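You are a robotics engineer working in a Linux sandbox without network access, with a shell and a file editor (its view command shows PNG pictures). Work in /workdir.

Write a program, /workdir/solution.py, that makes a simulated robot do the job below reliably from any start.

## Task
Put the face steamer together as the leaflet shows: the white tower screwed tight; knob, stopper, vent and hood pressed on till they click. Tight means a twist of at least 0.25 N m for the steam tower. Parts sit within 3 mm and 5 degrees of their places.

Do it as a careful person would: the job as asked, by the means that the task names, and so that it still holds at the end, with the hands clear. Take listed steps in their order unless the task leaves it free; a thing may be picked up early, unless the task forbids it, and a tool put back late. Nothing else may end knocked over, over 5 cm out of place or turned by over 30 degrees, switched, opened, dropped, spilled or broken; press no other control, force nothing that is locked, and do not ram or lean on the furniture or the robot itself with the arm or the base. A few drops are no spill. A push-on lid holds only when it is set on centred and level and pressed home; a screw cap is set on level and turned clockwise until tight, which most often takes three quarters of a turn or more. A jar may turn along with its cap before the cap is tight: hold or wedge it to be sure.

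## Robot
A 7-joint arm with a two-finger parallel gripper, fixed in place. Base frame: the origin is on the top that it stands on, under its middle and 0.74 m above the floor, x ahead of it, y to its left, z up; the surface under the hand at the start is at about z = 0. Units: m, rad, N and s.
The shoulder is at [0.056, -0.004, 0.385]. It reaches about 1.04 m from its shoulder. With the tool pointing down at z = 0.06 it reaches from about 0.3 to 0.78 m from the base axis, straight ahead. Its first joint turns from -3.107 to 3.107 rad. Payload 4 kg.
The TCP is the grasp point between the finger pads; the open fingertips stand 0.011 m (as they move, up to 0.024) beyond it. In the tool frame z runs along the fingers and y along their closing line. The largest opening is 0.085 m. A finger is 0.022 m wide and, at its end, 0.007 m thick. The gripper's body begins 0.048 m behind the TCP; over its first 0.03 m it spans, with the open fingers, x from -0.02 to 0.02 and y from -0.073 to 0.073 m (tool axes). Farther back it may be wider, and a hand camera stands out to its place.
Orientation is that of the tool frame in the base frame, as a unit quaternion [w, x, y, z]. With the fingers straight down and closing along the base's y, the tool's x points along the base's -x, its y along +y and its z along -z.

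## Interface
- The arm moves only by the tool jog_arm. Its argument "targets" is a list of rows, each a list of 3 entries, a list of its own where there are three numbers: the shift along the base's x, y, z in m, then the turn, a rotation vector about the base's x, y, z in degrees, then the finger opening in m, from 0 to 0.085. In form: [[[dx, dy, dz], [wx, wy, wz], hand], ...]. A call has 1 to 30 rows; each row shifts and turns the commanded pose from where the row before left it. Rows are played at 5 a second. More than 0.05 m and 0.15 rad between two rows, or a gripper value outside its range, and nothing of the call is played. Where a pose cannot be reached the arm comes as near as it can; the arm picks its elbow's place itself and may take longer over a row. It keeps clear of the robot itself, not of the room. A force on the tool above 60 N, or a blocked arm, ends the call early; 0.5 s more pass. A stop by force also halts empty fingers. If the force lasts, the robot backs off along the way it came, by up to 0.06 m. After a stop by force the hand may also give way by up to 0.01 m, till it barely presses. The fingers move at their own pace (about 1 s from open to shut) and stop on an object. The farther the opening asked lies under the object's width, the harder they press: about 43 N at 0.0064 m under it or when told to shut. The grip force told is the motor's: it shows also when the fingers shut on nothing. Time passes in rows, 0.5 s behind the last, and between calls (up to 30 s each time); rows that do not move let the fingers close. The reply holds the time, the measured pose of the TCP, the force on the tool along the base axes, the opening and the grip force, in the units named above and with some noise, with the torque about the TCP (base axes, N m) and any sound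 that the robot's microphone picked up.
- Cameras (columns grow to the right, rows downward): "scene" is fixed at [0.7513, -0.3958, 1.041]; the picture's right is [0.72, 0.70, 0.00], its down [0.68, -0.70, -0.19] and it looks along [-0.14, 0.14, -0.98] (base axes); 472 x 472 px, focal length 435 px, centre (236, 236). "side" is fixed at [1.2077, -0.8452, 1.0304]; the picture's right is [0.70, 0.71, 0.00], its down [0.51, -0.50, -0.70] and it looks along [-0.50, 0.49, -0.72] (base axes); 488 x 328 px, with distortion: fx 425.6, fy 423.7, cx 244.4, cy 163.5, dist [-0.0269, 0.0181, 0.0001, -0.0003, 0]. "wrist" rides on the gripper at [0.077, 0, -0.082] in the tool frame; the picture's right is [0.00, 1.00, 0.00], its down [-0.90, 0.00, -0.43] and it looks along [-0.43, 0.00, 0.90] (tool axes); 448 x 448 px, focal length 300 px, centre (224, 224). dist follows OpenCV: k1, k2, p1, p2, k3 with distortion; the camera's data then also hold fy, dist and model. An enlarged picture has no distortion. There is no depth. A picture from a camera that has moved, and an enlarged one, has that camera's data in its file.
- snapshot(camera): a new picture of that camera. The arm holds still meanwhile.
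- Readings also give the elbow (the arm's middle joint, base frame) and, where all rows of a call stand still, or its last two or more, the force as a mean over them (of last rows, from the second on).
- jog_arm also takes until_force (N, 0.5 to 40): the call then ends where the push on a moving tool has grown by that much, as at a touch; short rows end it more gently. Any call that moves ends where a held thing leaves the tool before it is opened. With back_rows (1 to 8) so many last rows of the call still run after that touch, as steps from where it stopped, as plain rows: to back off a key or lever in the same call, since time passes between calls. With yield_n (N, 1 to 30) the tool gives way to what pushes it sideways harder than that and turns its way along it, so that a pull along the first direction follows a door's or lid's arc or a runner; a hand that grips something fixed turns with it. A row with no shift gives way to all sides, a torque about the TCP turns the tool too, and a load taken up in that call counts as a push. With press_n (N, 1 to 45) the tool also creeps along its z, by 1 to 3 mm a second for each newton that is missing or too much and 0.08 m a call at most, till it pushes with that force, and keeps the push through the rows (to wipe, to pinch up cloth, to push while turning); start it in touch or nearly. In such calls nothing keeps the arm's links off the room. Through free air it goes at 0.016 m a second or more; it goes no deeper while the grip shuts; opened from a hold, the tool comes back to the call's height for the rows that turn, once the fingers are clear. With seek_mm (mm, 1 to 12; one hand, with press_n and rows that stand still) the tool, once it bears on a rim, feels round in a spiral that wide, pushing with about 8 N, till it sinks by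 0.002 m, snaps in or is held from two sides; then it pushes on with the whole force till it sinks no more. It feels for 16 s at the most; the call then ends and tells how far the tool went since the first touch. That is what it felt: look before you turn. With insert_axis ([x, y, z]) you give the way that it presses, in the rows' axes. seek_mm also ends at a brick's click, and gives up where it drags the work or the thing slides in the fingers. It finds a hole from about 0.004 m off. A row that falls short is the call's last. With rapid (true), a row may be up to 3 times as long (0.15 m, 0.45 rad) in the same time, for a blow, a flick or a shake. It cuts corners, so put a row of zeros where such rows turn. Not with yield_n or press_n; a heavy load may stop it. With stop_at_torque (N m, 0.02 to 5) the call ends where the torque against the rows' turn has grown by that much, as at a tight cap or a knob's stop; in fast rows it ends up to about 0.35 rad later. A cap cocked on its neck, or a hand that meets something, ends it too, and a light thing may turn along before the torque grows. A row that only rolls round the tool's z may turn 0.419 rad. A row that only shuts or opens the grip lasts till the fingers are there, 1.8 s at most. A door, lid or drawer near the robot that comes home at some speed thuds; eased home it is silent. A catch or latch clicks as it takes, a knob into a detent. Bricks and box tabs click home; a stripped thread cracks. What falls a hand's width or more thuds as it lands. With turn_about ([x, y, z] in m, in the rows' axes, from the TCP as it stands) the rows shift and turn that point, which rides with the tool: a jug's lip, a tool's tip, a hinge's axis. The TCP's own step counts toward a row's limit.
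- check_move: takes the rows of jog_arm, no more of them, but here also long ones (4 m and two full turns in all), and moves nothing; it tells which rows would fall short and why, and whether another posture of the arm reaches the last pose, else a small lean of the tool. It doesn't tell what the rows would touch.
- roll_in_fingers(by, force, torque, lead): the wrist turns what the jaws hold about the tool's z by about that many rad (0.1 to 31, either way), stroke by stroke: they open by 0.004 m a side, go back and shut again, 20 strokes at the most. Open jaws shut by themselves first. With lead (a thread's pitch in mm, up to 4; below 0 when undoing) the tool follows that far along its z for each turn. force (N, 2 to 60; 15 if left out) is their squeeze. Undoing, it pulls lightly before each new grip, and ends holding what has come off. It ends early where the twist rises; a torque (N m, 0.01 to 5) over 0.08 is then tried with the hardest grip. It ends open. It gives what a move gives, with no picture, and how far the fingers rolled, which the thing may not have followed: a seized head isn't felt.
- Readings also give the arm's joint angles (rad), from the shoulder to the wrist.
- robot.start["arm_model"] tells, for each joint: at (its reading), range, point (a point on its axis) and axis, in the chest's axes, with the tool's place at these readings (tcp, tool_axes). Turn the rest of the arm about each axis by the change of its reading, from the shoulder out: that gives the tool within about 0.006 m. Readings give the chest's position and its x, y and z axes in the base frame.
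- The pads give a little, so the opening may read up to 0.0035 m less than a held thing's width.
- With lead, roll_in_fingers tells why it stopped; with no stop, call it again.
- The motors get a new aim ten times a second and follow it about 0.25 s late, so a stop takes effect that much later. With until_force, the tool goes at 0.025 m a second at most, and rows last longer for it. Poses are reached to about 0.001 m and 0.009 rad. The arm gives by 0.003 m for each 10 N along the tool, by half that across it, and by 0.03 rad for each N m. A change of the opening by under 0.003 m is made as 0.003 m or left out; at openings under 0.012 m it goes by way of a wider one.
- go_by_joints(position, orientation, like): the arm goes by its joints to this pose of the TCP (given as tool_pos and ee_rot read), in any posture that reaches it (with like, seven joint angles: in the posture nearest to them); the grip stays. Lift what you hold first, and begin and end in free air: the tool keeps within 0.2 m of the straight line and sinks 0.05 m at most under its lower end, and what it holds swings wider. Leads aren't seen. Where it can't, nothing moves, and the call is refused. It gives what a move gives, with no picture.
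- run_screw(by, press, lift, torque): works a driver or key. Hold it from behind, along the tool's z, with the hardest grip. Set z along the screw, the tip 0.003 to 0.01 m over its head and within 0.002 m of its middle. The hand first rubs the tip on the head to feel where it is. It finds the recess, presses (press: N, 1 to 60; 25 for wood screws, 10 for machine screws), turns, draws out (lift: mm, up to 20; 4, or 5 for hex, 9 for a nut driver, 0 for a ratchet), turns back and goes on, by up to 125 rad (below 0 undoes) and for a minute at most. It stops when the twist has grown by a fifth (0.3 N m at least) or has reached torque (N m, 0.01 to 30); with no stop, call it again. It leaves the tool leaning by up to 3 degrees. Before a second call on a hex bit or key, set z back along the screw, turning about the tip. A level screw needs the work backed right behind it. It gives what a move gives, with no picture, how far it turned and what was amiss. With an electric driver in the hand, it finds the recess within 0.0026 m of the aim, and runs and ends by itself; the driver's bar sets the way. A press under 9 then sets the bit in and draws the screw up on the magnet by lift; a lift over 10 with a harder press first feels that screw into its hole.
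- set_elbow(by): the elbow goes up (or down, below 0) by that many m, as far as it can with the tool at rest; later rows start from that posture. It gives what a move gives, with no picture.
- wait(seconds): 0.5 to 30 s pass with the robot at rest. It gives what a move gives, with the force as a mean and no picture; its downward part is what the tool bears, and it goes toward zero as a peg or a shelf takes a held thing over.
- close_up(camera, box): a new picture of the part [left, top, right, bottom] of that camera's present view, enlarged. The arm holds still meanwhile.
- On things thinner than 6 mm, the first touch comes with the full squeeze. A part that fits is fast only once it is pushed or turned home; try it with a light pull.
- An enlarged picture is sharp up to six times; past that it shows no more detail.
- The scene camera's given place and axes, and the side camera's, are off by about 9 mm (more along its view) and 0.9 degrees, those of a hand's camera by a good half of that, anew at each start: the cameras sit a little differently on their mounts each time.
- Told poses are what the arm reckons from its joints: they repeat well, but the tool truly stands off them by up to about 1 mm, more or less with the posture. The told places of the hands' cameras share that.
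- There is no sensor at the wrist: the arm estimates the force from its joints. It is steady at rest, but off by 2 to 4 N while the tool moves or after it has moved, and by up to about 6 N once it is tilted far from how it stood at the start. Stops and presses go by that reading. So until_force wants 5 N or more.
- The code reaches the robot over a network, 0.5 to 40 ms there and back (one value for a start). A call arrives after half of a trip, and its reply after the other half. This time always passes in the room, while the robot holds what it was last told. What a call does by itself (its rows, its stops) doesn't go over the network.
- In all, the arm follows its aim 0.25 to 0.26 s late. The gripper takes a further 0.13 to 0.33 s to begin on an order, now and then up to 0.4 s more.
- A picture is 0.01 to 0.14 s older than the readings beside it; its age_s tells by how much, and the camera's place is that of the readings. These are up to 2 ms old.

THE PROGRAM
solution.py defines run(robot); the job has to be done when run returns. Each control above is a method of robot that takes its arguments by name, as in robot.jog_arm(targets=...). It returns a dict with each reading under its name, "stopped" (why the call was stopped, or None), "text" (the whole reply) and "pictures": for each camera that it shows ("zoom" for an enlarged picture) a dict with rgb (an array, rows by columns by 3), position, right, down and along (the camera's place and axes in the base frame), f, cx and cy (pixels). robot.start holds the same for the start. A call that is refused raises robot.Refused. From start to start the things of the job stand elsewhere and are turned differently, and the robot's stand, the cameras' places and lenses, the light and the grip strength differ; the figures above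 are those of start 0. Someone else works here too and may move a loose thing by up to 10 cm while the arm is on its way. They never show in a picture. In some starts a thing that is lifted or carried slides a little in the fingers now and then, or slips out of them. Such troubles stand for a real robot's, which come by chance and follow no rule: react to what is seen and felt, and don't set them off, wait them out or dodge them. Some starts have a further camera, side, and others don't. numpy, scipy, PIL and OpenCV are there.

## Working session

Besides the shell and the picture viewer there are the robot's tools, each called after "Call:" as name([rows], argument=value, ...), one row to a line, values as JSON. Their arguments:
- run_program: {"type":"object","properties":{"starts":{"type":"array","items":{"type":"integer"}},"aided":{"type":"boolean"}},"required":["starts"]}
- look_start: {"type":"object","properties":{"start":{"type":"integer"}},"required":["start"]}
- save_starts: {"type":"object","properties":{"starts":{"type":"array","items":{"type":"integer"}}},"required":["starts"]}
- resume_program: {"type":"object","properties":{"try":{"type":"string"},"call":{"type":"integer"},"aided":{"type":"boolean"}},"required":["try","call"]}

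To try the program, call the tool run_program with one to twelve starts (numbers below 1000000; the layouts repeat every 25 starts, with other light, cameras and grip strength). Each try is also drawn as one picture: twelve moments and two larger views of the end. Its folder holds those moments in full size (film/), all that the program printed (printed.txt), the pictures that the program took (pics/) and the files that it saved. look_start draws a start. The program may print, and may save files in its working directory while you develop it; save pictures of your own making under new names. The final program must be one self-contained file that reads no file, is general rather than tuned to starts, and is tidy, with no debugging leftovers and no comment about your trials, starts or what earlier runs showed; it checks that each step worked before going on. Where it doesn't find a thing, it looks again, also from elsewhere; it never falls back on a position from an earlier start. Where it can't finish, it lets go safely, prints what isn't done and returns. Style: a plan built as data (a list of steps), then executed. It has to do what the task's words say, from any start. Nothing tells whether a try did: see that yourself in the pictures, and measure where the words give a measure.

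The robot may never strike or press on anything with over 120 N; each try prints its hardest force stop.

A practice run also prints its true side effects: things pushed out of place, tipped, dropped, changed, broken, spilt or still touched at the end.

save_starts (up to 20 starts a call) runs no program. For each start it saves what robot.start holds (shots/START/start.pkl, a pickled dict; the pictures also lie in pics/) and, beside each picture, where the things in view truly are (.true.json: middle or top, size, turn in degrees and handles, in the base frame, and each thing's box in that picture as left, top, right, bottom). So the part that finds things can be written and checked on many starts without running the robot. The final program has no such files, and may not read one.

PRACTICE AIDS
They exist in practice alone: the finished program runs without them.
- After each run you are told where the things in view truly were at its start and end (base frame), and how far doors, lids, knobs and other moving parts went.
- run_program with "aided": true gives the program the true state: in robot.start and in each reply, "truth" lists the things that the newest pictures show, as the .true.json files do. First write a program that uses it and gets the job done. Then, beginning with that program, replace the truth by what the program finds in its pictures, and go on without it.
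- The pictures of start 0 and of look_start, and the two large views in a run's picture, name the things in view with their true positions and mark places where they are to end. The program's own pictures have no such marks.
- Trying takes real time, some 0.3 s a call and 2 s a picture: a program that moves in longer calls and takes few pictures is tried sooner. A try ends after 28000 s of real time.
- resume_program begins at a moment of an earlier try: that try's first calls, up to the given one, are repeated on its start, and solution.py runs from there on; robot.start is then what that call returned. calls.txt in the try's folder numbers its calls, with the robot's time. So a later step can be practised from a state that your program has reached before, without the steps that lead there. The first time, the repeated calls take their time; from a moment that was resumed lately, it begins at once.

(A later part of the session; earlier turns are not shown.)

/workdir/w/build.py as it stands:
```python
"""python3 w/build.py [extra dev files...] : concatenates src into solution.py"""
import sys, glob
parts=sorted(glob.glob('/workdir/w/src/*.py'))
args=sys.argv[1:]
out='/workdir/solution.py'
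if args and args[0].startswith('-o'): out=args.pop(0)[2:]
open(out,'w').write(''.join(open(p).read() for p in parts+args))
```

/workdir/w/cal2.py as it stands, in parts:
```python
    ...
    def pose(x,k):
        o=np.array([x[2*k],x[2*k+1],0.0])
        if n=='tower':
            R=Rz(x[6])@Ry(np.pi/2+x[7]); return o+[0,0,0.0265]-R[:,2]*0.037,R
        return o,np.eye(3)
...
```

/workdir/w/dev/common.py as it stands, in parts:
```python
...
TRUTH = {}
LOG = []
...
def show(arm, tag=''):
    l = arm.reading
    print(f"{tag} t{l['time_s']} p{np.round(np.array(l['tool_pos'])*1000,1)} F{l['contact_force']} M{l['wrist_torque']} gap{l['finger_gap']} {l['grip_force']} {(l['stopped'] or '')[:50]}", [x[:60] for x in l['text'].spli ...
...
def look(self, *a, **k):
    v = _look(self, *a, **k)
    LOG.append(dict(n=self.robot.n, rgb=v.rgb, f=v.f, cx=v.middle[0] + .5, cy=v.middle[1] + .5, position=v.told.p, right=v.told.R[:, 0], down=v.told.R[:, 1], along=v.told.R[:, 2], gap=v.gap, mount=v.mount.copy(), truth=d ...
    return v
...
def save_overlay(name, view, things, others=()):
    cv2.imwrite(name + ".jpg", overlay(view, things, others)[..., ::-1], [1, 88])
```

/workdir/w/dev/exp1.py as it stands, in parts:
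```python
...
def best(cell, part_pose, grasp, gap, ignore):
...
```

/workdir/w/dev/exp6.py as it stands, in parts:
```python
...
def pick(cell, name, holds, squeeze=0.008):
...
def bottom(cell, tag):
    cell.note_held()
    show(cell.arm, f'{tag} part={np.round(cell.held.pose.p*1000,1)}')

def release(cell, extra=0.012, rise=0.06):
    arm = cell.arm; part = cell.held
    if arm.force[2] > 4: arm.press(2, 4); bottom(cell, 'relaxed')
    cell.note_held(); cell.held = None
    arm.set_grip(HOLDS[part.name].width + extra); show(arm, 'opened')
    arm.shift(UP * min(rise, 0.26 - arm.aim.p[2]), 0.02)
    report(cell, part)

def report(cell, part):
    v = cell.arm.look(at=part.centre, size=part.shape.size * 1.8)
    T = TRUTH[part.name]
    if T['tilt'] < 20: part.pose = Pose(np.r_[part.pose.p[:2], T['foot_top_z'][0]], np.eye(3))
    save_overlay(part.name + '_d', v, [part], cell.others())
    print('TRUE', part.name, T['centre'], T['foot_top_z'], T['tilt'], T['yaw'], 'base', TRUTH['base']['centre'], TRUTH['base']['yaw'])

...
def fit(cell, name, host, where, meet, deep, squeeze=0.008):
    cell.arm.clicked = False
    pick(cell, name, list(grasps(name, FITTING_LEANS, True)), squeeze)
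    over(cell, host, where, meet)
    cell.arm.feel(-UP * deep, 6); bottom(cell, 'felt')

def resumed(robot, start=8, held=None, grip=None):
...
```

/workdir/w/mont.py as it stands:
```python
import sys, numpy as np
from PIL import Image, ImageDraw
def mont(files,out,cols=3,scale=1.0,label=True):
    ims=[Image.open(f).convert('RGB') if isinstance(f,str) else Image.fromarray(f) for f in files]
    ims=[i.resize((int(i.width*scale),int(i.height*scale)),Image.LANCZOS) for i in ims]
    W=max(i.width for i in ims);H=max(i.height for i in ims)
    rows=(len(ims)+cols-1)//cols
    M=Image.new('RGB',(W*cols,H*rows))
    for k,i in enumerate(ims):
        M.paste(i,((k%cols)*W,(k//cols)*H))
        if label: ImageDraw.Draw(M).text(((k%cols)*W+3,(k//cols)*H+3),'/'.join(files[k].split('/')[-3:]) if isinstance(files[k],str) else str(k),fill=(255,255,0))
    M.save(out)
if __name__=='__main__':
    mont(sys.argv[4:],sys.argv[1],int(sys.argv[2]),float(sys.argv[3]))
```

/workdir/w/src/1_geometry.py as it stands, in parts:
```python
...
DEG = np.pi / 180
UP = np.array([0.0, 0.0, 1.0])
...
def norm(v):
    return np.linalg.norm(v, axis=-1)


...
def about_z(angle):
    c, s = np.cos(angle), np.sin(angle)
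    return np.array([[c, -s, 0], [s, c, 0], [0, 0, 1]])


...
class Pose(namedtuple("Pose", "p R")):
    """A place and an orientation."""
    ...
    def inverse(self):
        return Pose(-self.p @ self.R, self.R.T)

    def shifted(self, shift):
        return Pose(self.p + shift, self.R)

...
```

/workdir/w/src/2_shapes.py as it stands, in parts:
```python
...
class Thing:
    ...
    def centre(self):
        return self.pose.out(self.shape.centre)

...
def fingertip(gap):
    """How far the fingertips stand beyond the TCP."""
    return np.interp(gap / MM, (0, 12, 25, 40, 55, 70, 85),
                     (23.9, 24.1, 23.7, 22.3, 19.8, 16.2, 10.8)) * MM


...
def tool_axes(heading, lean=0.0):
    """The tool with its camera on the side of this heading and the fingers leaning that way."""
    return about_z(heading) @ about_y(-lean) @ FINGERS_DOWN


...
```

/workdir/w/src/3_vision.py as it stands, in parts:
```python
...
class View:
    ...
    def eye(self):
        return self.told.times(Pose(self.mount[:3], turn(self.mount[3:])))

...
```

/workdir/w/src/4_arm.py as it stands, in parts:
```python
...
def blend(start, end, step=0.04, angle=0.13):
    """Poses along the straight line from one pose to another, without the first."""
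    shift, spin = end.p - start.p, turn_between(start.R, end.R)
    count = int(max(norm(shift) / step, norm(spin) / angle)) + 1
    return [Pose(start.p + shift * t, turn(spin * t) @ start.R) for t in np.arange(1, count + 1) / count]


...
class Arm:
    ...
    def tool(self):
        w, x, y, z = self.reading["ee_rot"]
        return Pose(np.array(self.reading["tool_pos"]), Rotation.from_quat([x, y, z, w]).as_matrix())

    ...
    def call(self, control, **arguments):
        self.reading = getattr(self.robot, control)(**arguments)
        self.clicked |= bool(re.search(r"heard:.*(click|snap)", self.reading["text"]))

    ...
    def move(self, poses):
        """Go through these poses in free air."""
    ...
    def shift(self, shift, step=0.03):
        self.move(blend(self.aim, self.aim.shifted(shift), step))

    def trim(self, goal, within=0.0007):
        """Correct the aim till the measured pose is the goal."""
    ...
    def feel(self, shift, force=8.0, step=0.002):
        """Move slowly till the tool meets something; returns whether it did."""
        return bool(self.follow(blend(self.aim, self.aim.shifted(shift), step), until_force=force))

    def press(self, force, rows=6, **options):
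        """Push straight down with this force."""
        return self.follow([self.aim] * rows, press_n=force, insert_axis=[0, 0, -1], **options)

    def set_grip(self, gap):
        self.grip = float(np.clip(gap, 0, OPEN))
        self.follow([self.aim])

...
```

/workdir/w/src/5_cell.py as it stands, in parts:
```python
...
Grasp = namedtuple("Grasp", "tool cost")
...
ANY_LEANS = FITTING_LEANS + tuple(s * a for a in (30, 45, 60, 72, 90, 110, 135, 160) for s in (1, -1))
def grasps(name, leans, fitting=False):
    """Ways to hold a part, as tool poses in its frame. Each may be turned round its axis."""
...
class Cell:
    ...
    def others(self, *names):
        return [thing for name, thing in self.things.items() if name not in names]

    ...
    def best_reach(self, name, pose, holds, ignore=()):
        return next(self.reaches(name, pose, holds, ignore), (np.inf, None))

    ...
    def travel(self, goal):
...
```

View /workdir/w/a.png

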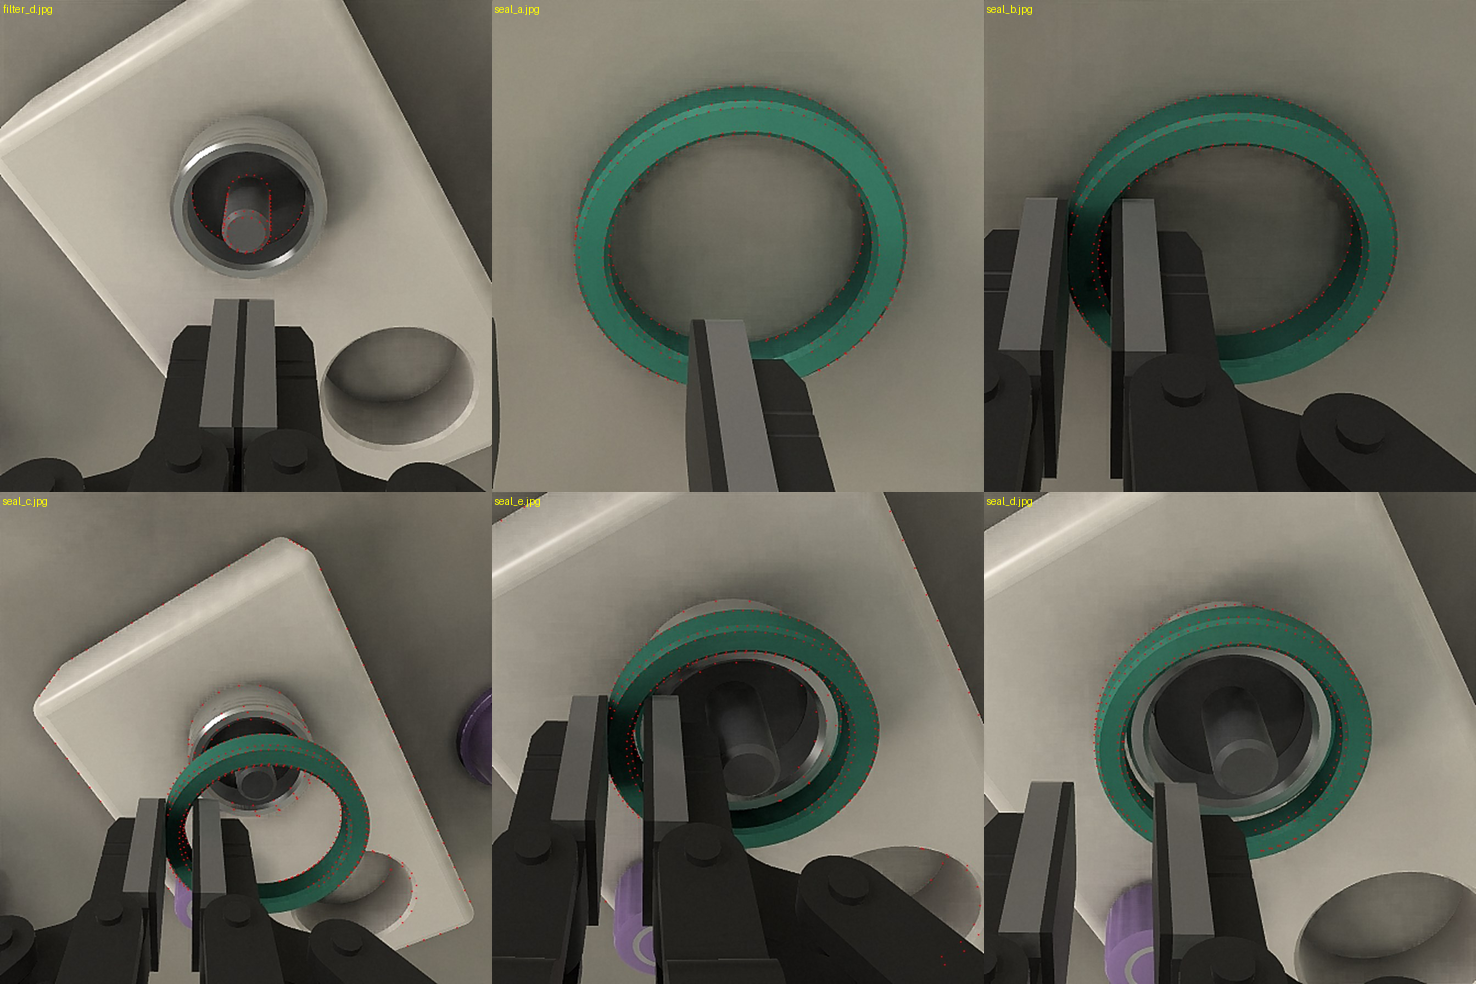

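```bash
cd /workdir; tail -4 runs/019_start8/calls.txt; cat > w/dev/exp10.py <<'E'

def run(robot):
    arm, cell = resumed(robot); B = SteamerBase
    try:
        seal = cell.things['seal']; base = cell.things['base']
        neck = base.pose.out(B.NECK)
        arm.set_grip(0.0455)
        goal = Pose(np.r_[neck[:2], 0.085 + fingertip(0.0455)], arm.aim.R)
        arm.move(blend(arm.aim, Pose(np.r_[goal.p[:2], arm.aim.p[2]], goal.R), 0.02))
        arm.move(blend(arm.aim, goal, 0.02)); arm.trim(goal); show(arm, 'over')
        for k in range(9):
            arm.feel(-UP * 0.003, 25, 0.001); show(arm, f'tip {arm.tool.p[2] - fingertip(arm.gap):.4f}')
            if k % 2 == 0:
                save_overlay(f'push{k}', arm.look(at=neck, size=0.05), [base], cell.others()); print(TRUTH['seal']['centre'], TRUTH['seal']['foot_top_z'], TRUTH['seal']['tilt'])
        arm.shift(UP * 0.05); report(cell, seal)
    finally:
        pickle.dump(LOG, open('log.pkl', 'wb'))
E
python3 w/build.py w/dev/common.py w/dev/first8.py w/dev/exp6.py w/dev/exp10.py
```

```text
82 102.5 s close_up
83 104.0 s jog_arm
84 104.9 s jog_arm
85 104.9 s close_up
```

Call:
resume_program(try="019_start8", call=85, aided=true)

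```text
start 8: the program ran to its end; ended at 121 s after 21 calls; force stops 0; side effects: none; picture: runs/020_start8/film.png
truly, at the start (base frame, m): steamer base middle [0.532, 0.111, 0.036], turned -135.0 degrees; scale filter middle [0.756, 0.123, 0.029], turned 51.0 degrees; teal boiler seal middle [0.594, 0.431, 0.004], turned 135.0 degrees; aroma cup middle [0.589, 0.309, 0.015], turned 42.0 degrees; lemon scent wick middle [0.675, 0.121, 0.018], turned -15.0 degrees; blue water tank middle [0.345, -0.03, 0.046], turned -35.0 degrees; timer knob middle [0.297, 0.067, 0.008], turned 9.0 degrees; steam tower middle [0.667, 0.229, 0.027], turned -103.0 degrees; purple steam vent middle [0.582, -0.001, 0.018], turned -63.0 degrees; steam hood middle [0.401, 0.267, 0.033], turned 41.0 degrees; tank stopper middle [0.322, -0.176, 0.01], turned 154.0 degrees; steamer leaflet middle [0.576, -0.251, 0.133], turned -131.0 degrees
truly, at the end (base frame, m): steamer base middle [0.531, 0.11, 0.036], turned -134.0 degrees; scale filter middle [0.566, 0.134, 0.058], turned 60.0 degrees; teal boiler seal middle [0.566, 0.135, 0.056], turned 104.0 degrees; aroma cup middle [0.589, 0.309, 0.015], turned 42.0 degrees; lemon scent wick middle [0.675, 0.121, 0.018], turned -15.0 degrees; blue water tank middle [0.345, -0.03, 0.046], turned -35.0 degrees; timer knob middle [0.499, 0.13, 0.062], turned 15.0 degrees; steam tower middle [0.667, 0.229, 0.027], turned -103.0 degrees; purple steam vent middle [0.582, -0.001, 0.018], turned -63.0 degrees; steam hood middle [0.401, 0.267, 0.033], turned 41.0 degrees; tank stopper middle [0.322, -0.176, 0.01], turned 154.0 degrees; steamer leaflet middle [0.576, -0.251, 0.133], turned -131.0 degrees
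over t107.9 p[566.2 134.8 106.4] F[1.2, -0.5, 0.9] M[0.08, 0.12, 0.17] gap0.046 0.1  
tip 0.0825 t109.2 p[566.4 135.2 103.8] F[1.3, -0.6, 0.4] M[0.08, 0.13, 0.16] gap0.046 0.0  
[0.566, 0.134, 0.074] [0.068, 0.08] 3
tip 0.0788 t110.6 p[566.2 134.9 100.1] F[1.5, -0.1, 0.5] M[0.07, 0.2, 0.07] gap0.046 0.1  
tip 0.0767 t111.9 p[566.7 135.2  98. ] F[0.8, -0.1, 3.4] M[0.05, 0.12, 0.07] gap0.046 0.2  
[0.566, 0.135, 0.073] [0.068, 0.077] 1
tip 0.0755 t113.2 p[566.9 135.5  96.8] F[0.7, -0.3, 5.5] M[0.02, 0.06, 0.05] gap0.046 0.1  
tip 0.0729 t114.6 p[567.2 135.1  94.2] F[0.3, 0.2, 7.0] M[0.04, 0.08, 0.06] gap0.046 0.2  
[0.566, 0.134, 0.069] [0.064, 0.073] 1
tip 0.0694 t115.9 p[567.  135.2  90.7] F[0.0, -0.3, 7.2] M[-0.04, 0.14, 0.07] gap0.046 0.4  
tip 0.0667 t117.2 p[567.2 135.4  88. ] F[-0.3, -0.1, 7.2] M[-0.07, 0.08, 0.04] gap0.046 0.1  
[0.566, 0.135, 0.063] [0.058, 0.067] 2
tip 0.0636 t118.6 p[567.  135.5  84.9] F[0.1, 0.2, 7.0] M[-0.07, 0.11, 0.11] gap0.046 0.8  
tip 0.0600 t119.9 p[566.9 135.5  81.3] F[-0.3, 0.1, 7.4] M[-0.18, 0.09, 0.12] gap0.046 0.8  
[0.566, 0.135, 0.056] [0.052, 0.06] 0
TRUE seal [0.566, 0.135, 0.056] [0.052, 0.06] 0 104.0 base [0.531, 0.11, 0.036] -134.0
```

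```bash
cd /workdir; tail -1 runs/020_start8/calls.txt; cat >> w/dev/exp6.py <<'E'

def free_spots(cell, part):
    known = np.array([t.centre[:2] for t in cell.others('leaflet')], np.float32)
    hull = cv2.convexHull(known); spots = []
    for r, a in itertools.product(np.arange(0.38, 0.69, 0.03), np.arange(-90, 91, 4) * DEG):
        p = about_z(a) @ [r, 0, 0]
        if cv2.pointPolygonTest(hull, tuple(p[:2]), False) > 0:
            room = min(norm((p - t.centre)[:2]) - t.shape.radius for t in cell.others('leaflet', part.name)) - part.shape.radius
            if room > 0.03: spots.append((-min(room, 0.1) + 0.1 * abs(r - 0.55) + 0.05 * norm(p - part.centre), p))
    return [p for _, p in sorted(spots, key=lambda s: s[0])]

def restage(cell, name):
    import time; t0 = time.time()
    arm = cell.arm; part = cell.things[name]; best = (np.inf,)
    spots = free_spots(cell, part)[:12:2]
    for g in grasps(name, ANY_LEANS):
        cost, reach = cell.best_reach(name, part.pose, [g])
        for rank, p in enumerate(spots):
            if cost + 0.05 * rank < best[0]:
                c2, drop = cell.best_reach(name, Pose(p, np.eye(3)), [g], (name,))
                if cost + c2 + 0.05 * rank < best[0]: best = (cost + c2 + 0.05 * rank, g, p)
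    _, g, p = best
    print('restage', best[0], np.round(g.tool.p * 1000, 1), np.round(g.tool.R[:, 2], 2), p, time.time() - t0)
    pick(cell, name, [g])
    _, drop = cell.best_reach(name, Pose(p, np.eye(3)), [Grasp(cell.in_hand.inverse(), 0)], (name,))
    cell.travel(drop.tool.shifted(UP * 0.03)); bottom(cell, 'above')
    save_overlay(name + '_s', arm.look(at=part.centre, size=0.07), [part], cell.others()); print(TRUTH[name])
    arm.shift(-UP * 0.022); arm.feel(-UP * 0.02, 6); bottom(cell, 'down')
    release(cell, 0.018, drop.rise)
E
cat > w/dev/exp11.py <<'E'

def run(robot):
    arm, cell = resumed(robot); B = SteamerBase
    try:
        restage(cell, 'tower')
        fit(cell, 'tower', 'base', B.NECK, 0.088, 0.04)
        save_overlay('tower_e', arm.look(at=cell.held.centre, size=0.08), [cell.held, cell.things['base']], cell.others()); print(TRUTH['tower'])
    finally:
        pickle.dump(LOG, open('log.pkl', 'wb'))
E
python3 w/build.py w/dev/common.py w/dev/first8.py w/dev/exp6.py w/dev/exp11.py
```

```text
106 120.9 s close_up
```

Call:
resume_program(try="020_start8", call=106, aided=true)

```text
start 8: the program ran to its end; ended at 170 s after 38 calls; force stops 0; side effects: steamer tower is still touched; picture: runs/021_start8/film.png
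truly, at the start (base frame, m): steamer base middle [0.532, 0.111, 0.036], turned -135.0 degrees; scale filter middle [0.756, 0.123, 0.029], turned 51.0 degrees; teal boiler seal middle [0.594, 0.431, 0.004], turned 135.0 degrees; aroma cup middle [0.589, 0.309, 0.015], turned 42.0 degrees; lemon scent wick middle [0.675, 0.121, 0.018], turned -15.0 degrees; blue water tank middle [0.345, -0.03, 0.046], turned -35.0 degrees; timer knob middle [0.297, 0.067, 0.008], turned 9.0 degrees; steam tower middle [0.667, 0.229, 0.027], turned -103.0 degrees; purple steam vent middle [0.582, -0.001, 0.018], turned -63.0 degrees; steam hood middle [0.401, 0.267, 0.033], turned 41.0 degrees; tank stopper middle [0.322, -0.176, 0.01], turned 154.0 degrees; steamer leaflet middle [0.576, -0.251, 0.133], turned -131.0 degrees
truly, at the end (base frame, m): steamer base middle [0.531, 0.11, 0.036], turned -134.0 degrees; teal boiler seal middle [0.567, 0.134, 0.056], turned 104.0 degrees; aroma cup middle [0.589, 0.309, 0.015], turned 42.0 degrees; lemon scent wick middle [0.675, 0.121, 0.018], turned -15.0 degrees; blue water tank middle [0.345, -0.03, 0.046], turned -35.0 degrees; timer knob middle [0.499, 0.13, 0.062], turned 15.0 degrees; steam tower middle [0.566, 0.134, 0.103], turned -135.0 degrees; purple steam vent middle [0.582, -0.001, 0.018], turned -63.0 degrees; steam hood middle [0.401, 0.267, 0.033], turned 41.0 degrees; tank stopper middle [0.322, -0.176, 0.01], turned 154.0 degrees; steamer leaflet middle [0.576, -0.251, 0.133], turned -131.0 degrees
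restage 3.7336737573715166 [-9.5  0.  44.7] [ 0.95  0.   -0.31] [ 0.38993317 -0.12669697  0.        ] 1.1320598125457764
tower seen [-0.7 -1.4  0. ] [0.63 0.92]
tower closed t132.2 p[663.8 219.8  36.8] F[1.3, -1.7, -1.5] M[0.36, 0.15, 0.14] gap0.0528 49.5  
tower gripped [-0.5  0.8  0. ] [0.58 0.89] in hand [-40.5   0.5  23.6]
above part=[ 390.2 -126.2   29.8] t147.9 p[ 380.8 -128.4   75.7] F[2.5, -0.7, -2.1] M[0.03, -0.16, 0.29] gap0.0528 50.1  
{'name': 'steam tower', 'centre': [0.39, -0.126, 0.066], 'size': [0.054, 0.054, 0.074], 'yaw': -164.0, 'tilt': 1, 'foot_top_z': [0.028, 0.103]}
down part=[ 390.8 -126.2    1.1] t150.5 p[ 381.2 -128.4   46.9] F[1.8, -1.3, -0.4] M[0.04, -0.21, 0.33] gap0.0528 49.6 stopped in row 6: the force on the tool changed by 
opened t151.6 p[ 381.2 -128.4   47. ] F[1.7, -0.9, -1.0] M[0.0, -0.17, 0.29] gap0.0715 0.1  
TRUE tower [0.391, -0.126, 0.037] [0.0, 0.074] 0 -165.0 base [0.531, 0.11, 0.036] -134.0
tower seen [-0.6 -0.1  0. ] [0.72 0.97]
tower closed t161.0 p[ 390.1 -126.2   52.5] F[0.5, 0.2, -0.2] M[0.07, 0.14, -0.01] gap0.0524 44.3  
tower gripped [-0.3 -0.4  0. ] [0.72 0.78] in hand [ 0.1  0.2 52.5]
host [-0.2 -0.6 -0. ] [0.87 0.28] part [0.7  0.78] [0.566, 0.135, 0.147] 0 [0.5657 0.1347 0.1468]
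over part=[565.8 134.4  91.8] t166.3 p[565.7 134.9 144.3] F[-0.1, 0.0, -1.0] M[-0.01, -0.02, 0.08] gap0.0524 43.6  
felt part=[565.3 133.9  66.1] t170.0 p[565.2 134.4 118.6] F[0.9, -1.0, 1.4] M[0.24, 0.22, 0.06] gap0.0524 44.0 stopped in row 16: the force on the tool changed b 
{'name': 'steam tower', 'centre': [0.566, 0.134, 0.103], 'size': [0.054, 0.054, 0.074], 'yaw': -135.0, 'tilt': 0, 'foot_top_z': [0.066, 0.14]}
```

```bash
cd /workdir/runs/021_start8; python3 ../../w/mont.py ../../w/a.png 3 0.55 tower_s.jpg tower_d.jpg tower_a.jpg tower_b.jpg tower_c.jpg tower_e.jpg; tail -2 calls.txt; cut -c1-210 trace.txt | sed -n 8,24p
```

```text
143 170.0 s jog_arm
144 170.0 s close_up
8 jog_arm 2 [0. 0. 0.] 0.0456  | t132.2 p[663.8 219.8  36.8] F[1.3, -1.7, -1.5] M[0.36, 0.15, 0.14] g0.0528 49.5 q[ 0.31  1.14  0.2   1.27 -0.73  0.72 -1.49] ['mean force: [1.34, -1.61, -1.51]']
9 close_up    {'camera': 'wrist'} | tNone p0 FNone MNone gNone None q0 
10 jog_arm 2 [ 0.  0. 40.] 0.0456  | t133.2 p[663.  220.5  75.5] F[1.4, -0.1, -3.0] M[0.14, 0.13, 0.12] g0.0528 49.2 q[ 0.33  1.07  0.22  1.29 -0.7   0.77 -1.53] []
11 jog_arm 12 [ -89.7 -202.7   75. ] 0.0456  | t136.2 p[574.1  17.8 152.3] F[0.9, 0.5, -1.1] M[0.07, -0.04, 0.01] g0.0528 49.4 q[-0.87  0.99 -0.82  2.05 -0.28 -0.01 -0.19] []
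12 set_elbow    {'by': 0.1} | t141.7 p[574.   18.  151.5] F[1.0, 0.2, -1.1] M[0.08, 0.0, 0.06] g0.0528 49.4 q[-0.87  0.99 -0.82  2.04 -0.18 -0.   -0.3 ] ['out of reach, approached as far as the arm can: row 1']
13 jog_arm 12 [-170.2 -143.4    0. ] 0.0456  | t144.6 p[ 403.2 -125.3  151.8] F[2.1, -0.6, -2.6] M[0.27, -0.26, 0.3] g0.0528 49.2 q[-1.82  1.45 -0.65  2.47  1.1  -0.54  0.82] []
14 set_elbow    {'by': 0.1} | t146.6 p[ 404.2 -125.5  151.2] F[2.2, -0.5, -2.6] M[0.1, -0.21, 0.19] g0.0528 49.2 q[-1.4   1.25 -0.15  2.48  1.34 -1.11  0.53] ['out of reach, approached as far as the arm can: ro
15 jog_arm 4 [-23.1  -2.7 -75.5] 0.0456  | t147.9 p[ 380.8 -128.4   75.7] F[2.5, -0.7, -2.1] M[0.03, -0.16, 0.29] g0.0528 50.1 q[-1.47  1.52 -0.07  2.35  1.43 -1.18  0.78] []
16 close_up    {'camera': 'wrist'} | tNone p0 FNone MNone gNone None q0 
17 jog_arm 1 [  0.   0. -22.] 0.0456  | t148.7 p[ 380.7 -128.6   53.9] F[2.2, -0.9, -1.8] M[0.1, -0.13, 0.32] g0.0528 50.1 q[-1.47  1.57 -0.07  2.3   1.43 -1.17  0.78] []
18 jog_arm 10 [  0.   0. -20.] 0.0456 {'until_force': 6} | t150.5 p[ 381.2 -128.4   46.9] F[1.8, -1.3, -0.4] M[0.04, -0.21, 0.33] g0.0528 49.6 q[-1.47  1.6  -0.07  2.28  1.44 -1.18  0.78] ['stopped in row 6: th
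19 jog_arm 1 [0. 0. 0.] 0.0716  | t151.6 p[ 381.2 -128.4   47. ] F[1.7, -0.9, -1.0] M[0.0, -0.17, 0.29] g0.0715 0.1 q[-1.47  1.59 -0.07  2.28  1.43 -1.17  0.78] ['mean force: [1.78, -0.98, -0.85]']
20 jog_arm 4 [ 0.   0.  71.2] 0.0716  | t152.9 p[ 380.3 -128.5  118.3] F[1.3, -0.4, -2.8] M[0.03, -0.4, 0.08] g0.0715 0.0 q[-1.48  1.41 -0.09  2.44  1.42 -1.16  0.75] []
21 close_up    {'camera': 'wrist'} | tNone p0 FNone MNone gNone None q0 
22 jog_arm 12 [8.8 2.  0. ] 0.0716  | t155.9 p[ 389.4 -125.9  118. ] F[1.0, -1.8, -0.9] M[0.23, 0.23, 0.11] g0.0715 0.0 q[-0.63  0.64 -0.27  2.24  0.44  0.22 -0.23] []
23 jog_arm 2 [ 0.8  0.2 -9.1] 0.0716  | t156.8 p[ 390.1 -125.9  109. ] F[1.7, -0.7, 0.4] M[0.15, 0.34, 0.15] g0.0715 0.1 q[-0.52  0.68 -0.21  2.16  0.42  0.34 -0.3 ] []
24 close_up    {'camera': 'wrist'} | tNone p0 FNone MNone gNone None q0 
```

View /workdir/w/a.png

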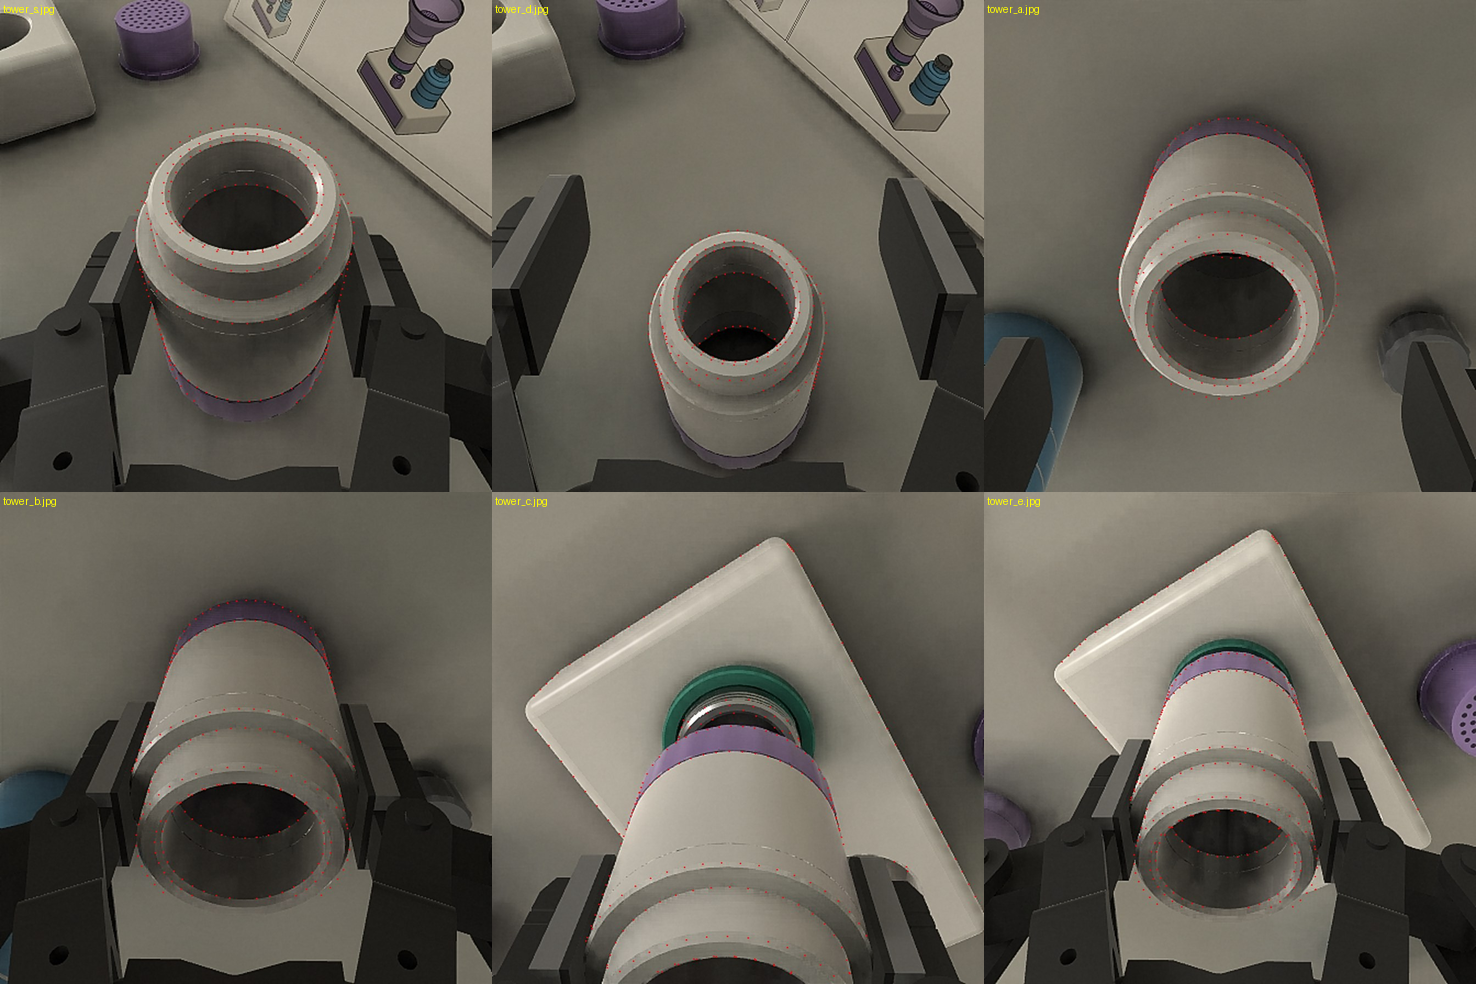

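```bash
cd /workdir; cat > w/dev/exp12.py <<'E'

def run(robot):
    arm, cell = resumed(robot, held='tower', grip=0.0456); B = SteamerBase
    def twist(angle, step=0.2, **o):
        n = int(abs(angle) / step + 0.99); a = arm.aim
        rows = [[[0, 0, 0], [0, 0, angle / n / DEG], arm.grip]] * n
        arm.call('jog_arm', targets=rows, **o); arm.aim = arm.tool
        return arm.reading['stopped']
    try:
        for stroke in range(6):
            arm.set_grip(0.066); twist(1.2 - arm.reading['joint angles'][6], 0.4)
            neck = cell.things['base'].pose.out(B.NECK); g = Pose(np.r_[neck[:2], arm.aim.p[2]], tool_axes(np.arctan2(arm.aim.R[1, 0], arm.aim.R[0, 0])))
            arm.trim(g)
            arm.set_grip(0.0456); show(arm, 'gripped')
            for k in range(4):
                s = twist(-0.6, press_n=12, stop_at_torque=0.3); show(arm, f"q7 {arm.reading['joint angles'][6]}")
                if s: break
            arm.press(2, 4)
            arm.look(at=neck, size=0.08); print(TRUTH['tower']['foot_top_z'], TRUTH['tower']['yaw'], TRUTH['tower']['tilt'], TRUTH['base']['centre'], TRUTH['base']['yaw'])
            if s: print(arm.reading['text']); break
    finally:
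        pickle.dump(LOG, open('log.pkl', 'wb'))
E
python3 w/build.py w/dev/common.py w/dev/first8.py w/dev/exp6.py w/dev/exp12.py
```

```text
(no output)
```

Call:
resume_program(try="021_start8", call=144, aided=true)

```text
start 8: the program ran to its end; ended at 250 s after 57 calls; force stops 0; side effects: steamer tower is still touched; picture: runs/022_start8/film.png
truly, at the start (base frame, m): steamer base middle [0.532, 0.111, 0.036], turned -135.0 degrees; scale filter middle [0.756, 0.123, 0.029], turned 51.0 degrees; teal boiler seal middle [0.594, 0.431, 0.004], turned 135.0 degrees; aroma cup middle [0.589, 0.309, 0.015], turned 42.0 degrees; lemon scent wick middle [0.675, 0.121, 0.018], turned -15.0 degrees; blue water tank middle [0.345, -0.03, 0.046], turned -35.0 degrees; timer knob middle [0.297, 0.067, 0.008], turned 9.0 degrees; steam tower middle [0.667, 0.229, 0.027], turned -103.0 degrees; purple steam vent middle [0.582, -0.001, 0.018], turned -63.0 degrees; steam hood middle [0.401, 0.267, 0.033], turned 41.0 degrees; tank stopper middle [0.322, -0.176, 0.01], turned 154.0 degrees; steamer leaflet middle [0.576, -0.251, 0.133], turned -131.0 degrees
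truly, at the end (base frame, m): steamer base middle [0.532, 0.109, 0.036], turned -131.0 degrees; scale filter middle [0.565, 0.135, 0.058], turned 63.0 degrees; teal boiler seal middle [0.566, 0.135, 0.056], turned 107.0 degrees; aroma cup middle [0.589, 0.309, 0.015], turned 42.0 degrees; lemon scent wick middle [0.675, 0.121, 0.018], turned -15.0 degrees; blue water tank middle [0.345, -0.03, 0.046], turned -35.0 degrees; timer knob middle [0.498, 0.127, 0.062], turned 18.0 degrees; steam tower middle [0.565, 0.135, 0.097], turned -141.0 degrees; purple steam vent middle [0.582, -0.001, 0.018], turned -63.0 degrees; steam hood middle [0.401, 0.267, 0.033], turned 41.0 degrees; tank stopper middle [0.322, -0.176, 0.01], turned 154.0 degrees; steamer leaflet middle [0.576, -0.251, 0.133], turned -131.0 degrees
36, 0.12] gap0.0528 55.6  
[0.064, 0.138] -50.0 0 [0.531, 0.11, 0.036] -134.0
gripped t203.3 p[566.  134.7 113.5] F[0.4, -0.8, 0.8] M[0.19, 0.06, 0.07] gap0.0528 55.0  
q7 0.353 t204.8 p[566.3 134.8 113.2] F[-5.3, -1.6, 11.6] M[-0.02, -0.01, 0.07] gap0.0528 55.7  
q7 -0.178 t206.2 p[566.6 134.7 112.9] F[-4.3, -4.0, 12.1] M[0.35, 0.13, 0.07] gap0.0528 55.1  
q7 -0.679 t208.2 p[566.5 134.7 112.7] F[-3.1, -3.4, 11.9] M[0.34, 0.15, 0.11] gap0.0528 54.9  
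q7 -1.164 t209.7 p[566.5 134.4 112.4] F[-2.7, -1.6, 11.9] M[0.22, 0.26, 0.08] gap0.0528 55.0  
[0.063, 0.137] 173.0 0 [0.531, 0.11, 0.036] -134.0
gripped t216.8 p[565.9 134.8 110.6] F[1.1, 0.3, -0.8] M[0.04, 0.11, 0.15] gap0.0528 55.5  
q7 0.284 t218.2 p[566.1 134.9 110.3] F[-4.1, -2.4, 11.9] M[0.06, 0.15, 0.12] gap0.0528 55.3  
q7 -0.248 t219.7 p[566.3 134.8 110.2] F[-4.2, -2.3, 9.3] M[0.1, -0.03, 0.03] gap0.0528 54.8  
q7 -0.77 t221.1 p[566.4 134.7 109.7] F[-2.5, -4.9, 12.2] M[1.02, 0.41, 0.09] gap0.0528 54.7  
q7 -1.255 t222.5 p[566.6 134.3 109.3] F[-5.4, -0.8, 11.7] M[0.31, -0.48, 0.17] gap0.0528 54.9  
[0.061, 0.135] 34.0 0 [0.531, 0.11, 0.036] -134.0
gripped t230.9 p[566.1 134.4 107.4] F[0.6, -0.6, -0.8] M[0.2, 0.39, -0.05] gap0.0519 43.4  
q7 0.333 t233.0 p[566.  134.5 107.1] F[-4.2, -3.0, 11.8] M[0.34, 0.25, -0.03] gap0.0519 43.7  
q7 -0.204 t234.4 p[565.9 134.4 107. ] F[-3.8, -0.1, 9.6] M[-0.32, 0.07, 0.07] gap0.0519 43.4  
q7 -0.723 t235.8 p[565.9 134.6 106.5] F[-5.1, -1.4, 11.2] M[0.28, 0.19, 0.17] gap0.0519 42.8  
q7 -1.223 t237.2 p[566.1 135.  105.7] F[-2.9, -2.0, 10.3] M[0.02, 0.43, 0.07] gap0.0519 43.5  
[0.06, 0.134] -103.0 0 [0.531, 0.11, 0.036] -134.0
gripped t245.4 p[565.9 134.8 103.5] F[1.4, -1.4, -1.6] M[0.46, 0.22, -0.04] gap0.0528 54.9  
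q7 0.358 t247.4 p[566.  134.8 103.1] F[-3.4, -3.4, 12.2] M[0.4, 0.19, 0.24] gap0.0528 54.7  
q7 0.215 t248.4 p[566.4 135.7 102.7] F[-1.6, -1.3, 0.4] M[0.41, -0.41, -0.26] gap0.0519 52.1 stopped in row 2: the torque grew by the amount as 
[0.06, 0.134] -141.0 0 [0.532, 0.109, 0.036] -131.0
time_s: 249.8
tool_pos: [0.5657, 0.1368, 0.1029]
ee_rot: [0.001, 0.801, 0.598, -0.001]
contact_force: [-0.9, 1.4, 2.8]
mean force: [-1.9, 0.6, 1.56]
wrist_torque: [0.24, 1.06, 0.24]
finger_gap: 0.0519
grip_force: 52.4
joint angles: [-0.262, 1.171, -1.03, 1.546, 1.101, 1.091, 0.229]
elbow: [0.43, -0.1078, 0.5531]
joints allow a turn about the tool's z of: [4.887, -2.967]
chest position: [-0.0, -0.0, 0.3847]
chest axes: [[1.0, 0.0, 0.0], [0.0, 1.0, 0.0], [0.0, 0.0, 1.0]]
```

```bash
cd /workdir/runs/022_start8; head -16 printed.txt | cut -c1-200; tail -8 trace.txt | cut -c1-330; tail -9 calls.txt
```

```text
gripped t175.7 p[566.  134.9 118.4] F[1.3, 0.4, 0.2] M[-0.06, 0.16, 0.04] gap0.0524 44.5  
q7 0.258 t177.1 p[566.4 135.  118.1] F[-1.8, -2.4, 12.5] M[0.1, 0.23, 0.15] gap0.0524 44.3  
q7 -0.255 t178.6 p[566.7 134.9 117.8] F[-0.1, -2.4, 10.3] M[0.13, 0.38, 0.07] gap0.0524 44.1  
q7 -0.744 t180.0 p[566.6 134.6 117.6] F[-1.8, -2.4, 12.5] M[0.09, 0.34, 0.1] gap0.0524 44.2  
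q7 -1.216 t181.4 p[566.6 134.3 117.3] F[-3.9, -3.7, 12.3] M[0.17, 0.06, 0.05] gap0.0524 44.5  
[0.065, 0.139] 88.0 0 [0.531, 0.11, 0.036] -134.0
gripped t188.9 p[565.9 135.  116. ] F[0.6, -0.9, -0.5] M[0.29, 0.06, 0.07] gap0.0528 55.6  
q7 0.208 t190.4 p[566.2 135.  115.6] F[-2.1, -2.9, 10.7] M[0.37, 0.24, 0.14] gap0.0528 55.1  
q7 -0.319 t191.8 p[566.5 134.9 115.1] F[-2.6, -1.1, 12.0] M[0.02, 0.12, 0.11] gap0.0528 54.9  
q7 -0.833 t193.2 p[566.6 134.7 114.8] F[-1.6, -1.9, 10.8] M[0.21, 0.24, 0.21] gap0.0528 54.5  
q7 -1.319 t194.6 p[566.4 134.4 114.6] F[-1.9, -1.6, 12.0] M[0.13, 0.36, 0.12] gap0.0528 55.6  
[0.064, 0.138] -50.0 0 [0.531, 0.11, 0.036] -134.0
gripped t203.3 p[566.  134.7 113.5] F[0.4, -0.8, 0.8] M[0.19, 0.06, 0.07] gap0.0528 55.0  
q7 0.353 t204.8 p[566.3 134.8 113.2] F[-5.3, -1.6, 11.6] M[-0.02, -0.01, 0.07] gap0.0528 55.7  
q7 -0.178 t206.2 p[566.6 134.7 112.9] F[-4.3, -4.0, 12.1] M[0.35, 0.13, 0.07] gap0.0528 55.1  
q7 -0.679 t208.2 p[566.5 134.7 112.7] F[-3.1, -3.4, 11.9] M[0.34, 0.15, 0.11] gap0.0528 54.9  
48 close_up    {'camera': 'wrist'} | tNone p0 FNone MNone gNone None q0 
49 jog_arm 1 [0. 0. 0.] 0.066  | t240.8 p[566.  134.7 104.6] F[1.4, -0.5, -1.3] M[0.12, 0.19, 0.11] g0.066 0.1 q[-0.11  1.   -0.66  1.55  0.74  0.86 -1.22] ['mean force: [1.5, -0.64, -1.65]']
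50 jog_arm 7 [0 0 0] 0.066  | t243.6 p[566.1 134.5 102.3] F[1.6, -1.7, -1.5] M[0.38, 0.34, 0.07] g0.066 0.1 q[-0.31  1.25 -1.16  1.56  1.23  1.18  0.91] []
51 jog_arm 1 [0. 0. 0.] 0.0456  | t245.4 p[565.9 134.8 103.5] F[1.4, -1.4, -1.6] M[0.46, 0.22, -0.04] g0.0528 54.9 q[-0.31  1.25 -1.16  1.56  1.23  1.19  0.91] ['mean force: [1.33, -1.57, -1.45]']
52 jog_arm 3 [0 0 0] 0.0456 {'press_n': 12, 'stop_at_torque': 0.3} | t247.4 p[566.  134.8 103.1] F[-3.4, -3.4, 12.2] M[0.4, 0.19, 0.24] g0.0528 54.7 q[-0.28  1.19 -1.06  1.55  1.14  1.11  0.36] []
53 jog_arm 3 [0 0 0] 0.0456 {'press_n': 12, 'stop_at_torque': 0.3} | t248.4 p[566.4 135.7 102.7] F[-1.6, -1.3, 0.4] M[0.41, -0.41, -0.26] g0.0519 52.1 q[-0.26  1.17 -1.03  1.54  1.1   1.09  0.22] ['stopped in row 2: the torque grew by the amount asked; the commanded pose is now the measured one']
54 jog_arm 4 [0. 0. 0.] 0.0456 {'press_n': 2, 'insert_axis': [0, 0, -1]} | t249.8 p[565.7 136.8 102.9] F[-0.9, 1.4, 2.8] M[0.24, 1.06, 0.24] g0.0519 52.4 q[-0.26  1.17 -1.03  1.55  1.1   1.09  0.23] ['mean force: [-1.9, 0.6, 1.56]']
55 close_up    {'camera': 'wrist'} | tNone p0 FNone MNone gNone None q0 
193 238.5 s jog_arm
194 238.5 s close_up
195 240.8 s jog_arm
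196 243.6 s jog_arm
197 245.4 s jog_arm
198 247.4 s jog_arm
199 248.4 s jog_arm
200 249.8 s jog_arm
201 249.8 s close_up
```

View /workdir/runs/022_start8/film.png

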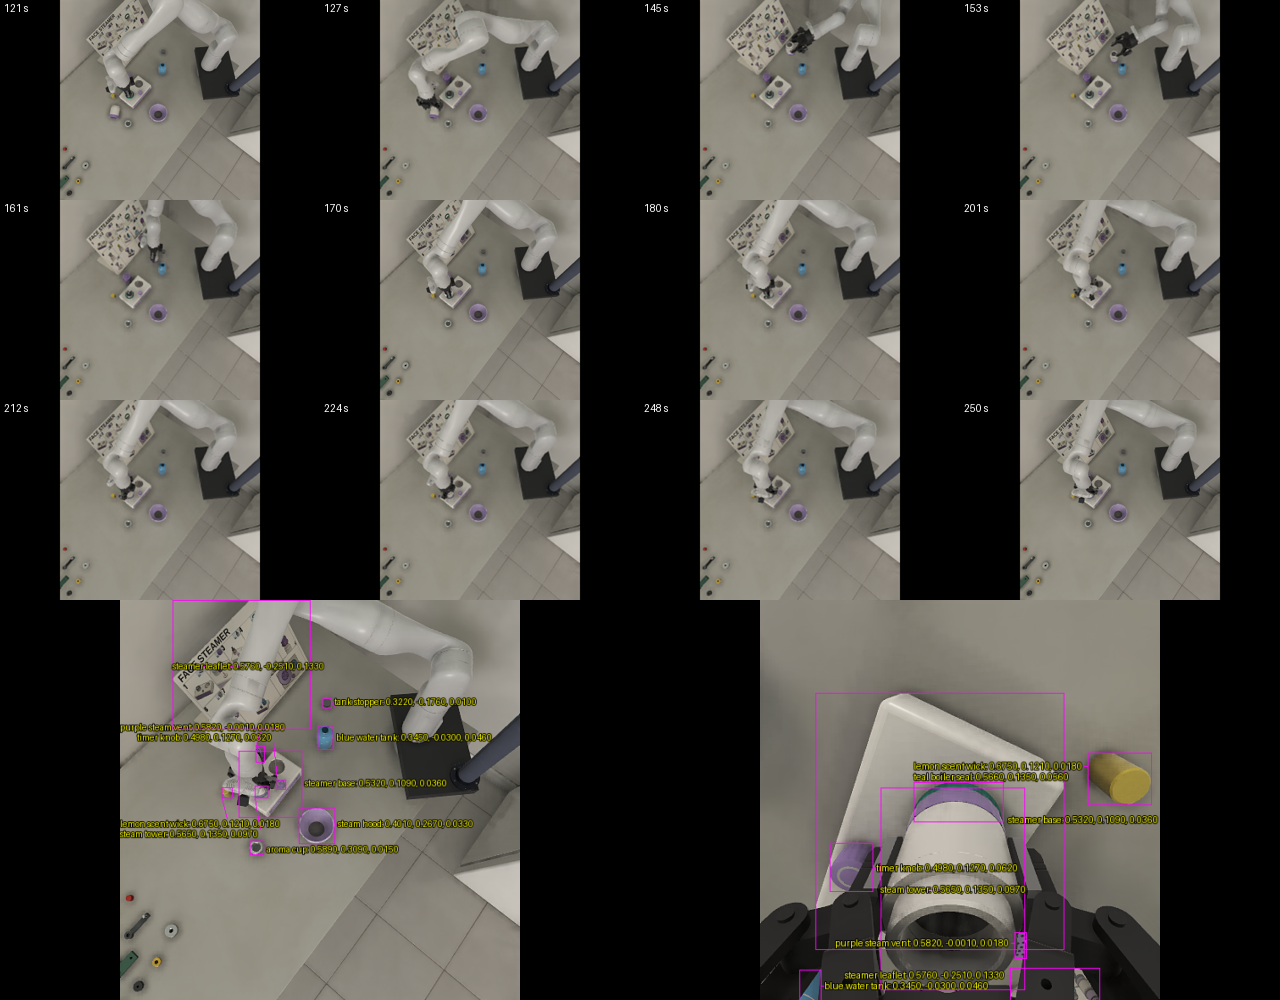

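```bash
cd /workdir; cat > w/dev/exp12.py <<'E'

def run(robot):
    arm, cell = resumed(robot, held='tower', grip=0.0); B = SteamerBase
    def twist(angle, step=0.2, still=0, **o):
        n = int(abs(angle) / step + 0.99); a = arm.aim
        rows = [[[0, 0, 0], [0, 0, angle / n / DEG], arm.grip]] * n + [[[0, 0, 0], [0, 0, 0], arm.grip]] * still
        arm.call('jog_arm', targets=rows, **o); arm.aim = arm.tool
        return arm.reading['stopped']
    try:
        neck = cell.things['base'].pose.out(B.NECK)
        arm.press(30, 5)
        twist(-0.4, 0.1, press_n=30)
        for k in range(22):
            s = twist(-0.05, 0.025, 2, press_n=30); show(arm, f"h {np.arctan2(arm.tool.R[1,0], arm.tool.R[0,0]) / DEG:.1f}")
            if k % 3 == 2:
                arm.look(at=neck, size=0.08); print(TRUTH['tower']['foot_top_z'], TRUTH['tower']['yaw'], TRUTH['tower']['tilt'], TRUTH['base']['centre'], TRUTH['base']['yaw'])
            if s: break
    finally:
        pickle.dump(LOG, open('log.pkl', 'wb'))
E
python3 w/build.py w/dev/common.py w/dev/first8.py w/dev/exp6.py w/dev/exp12.py
```

```text
(no output)
```

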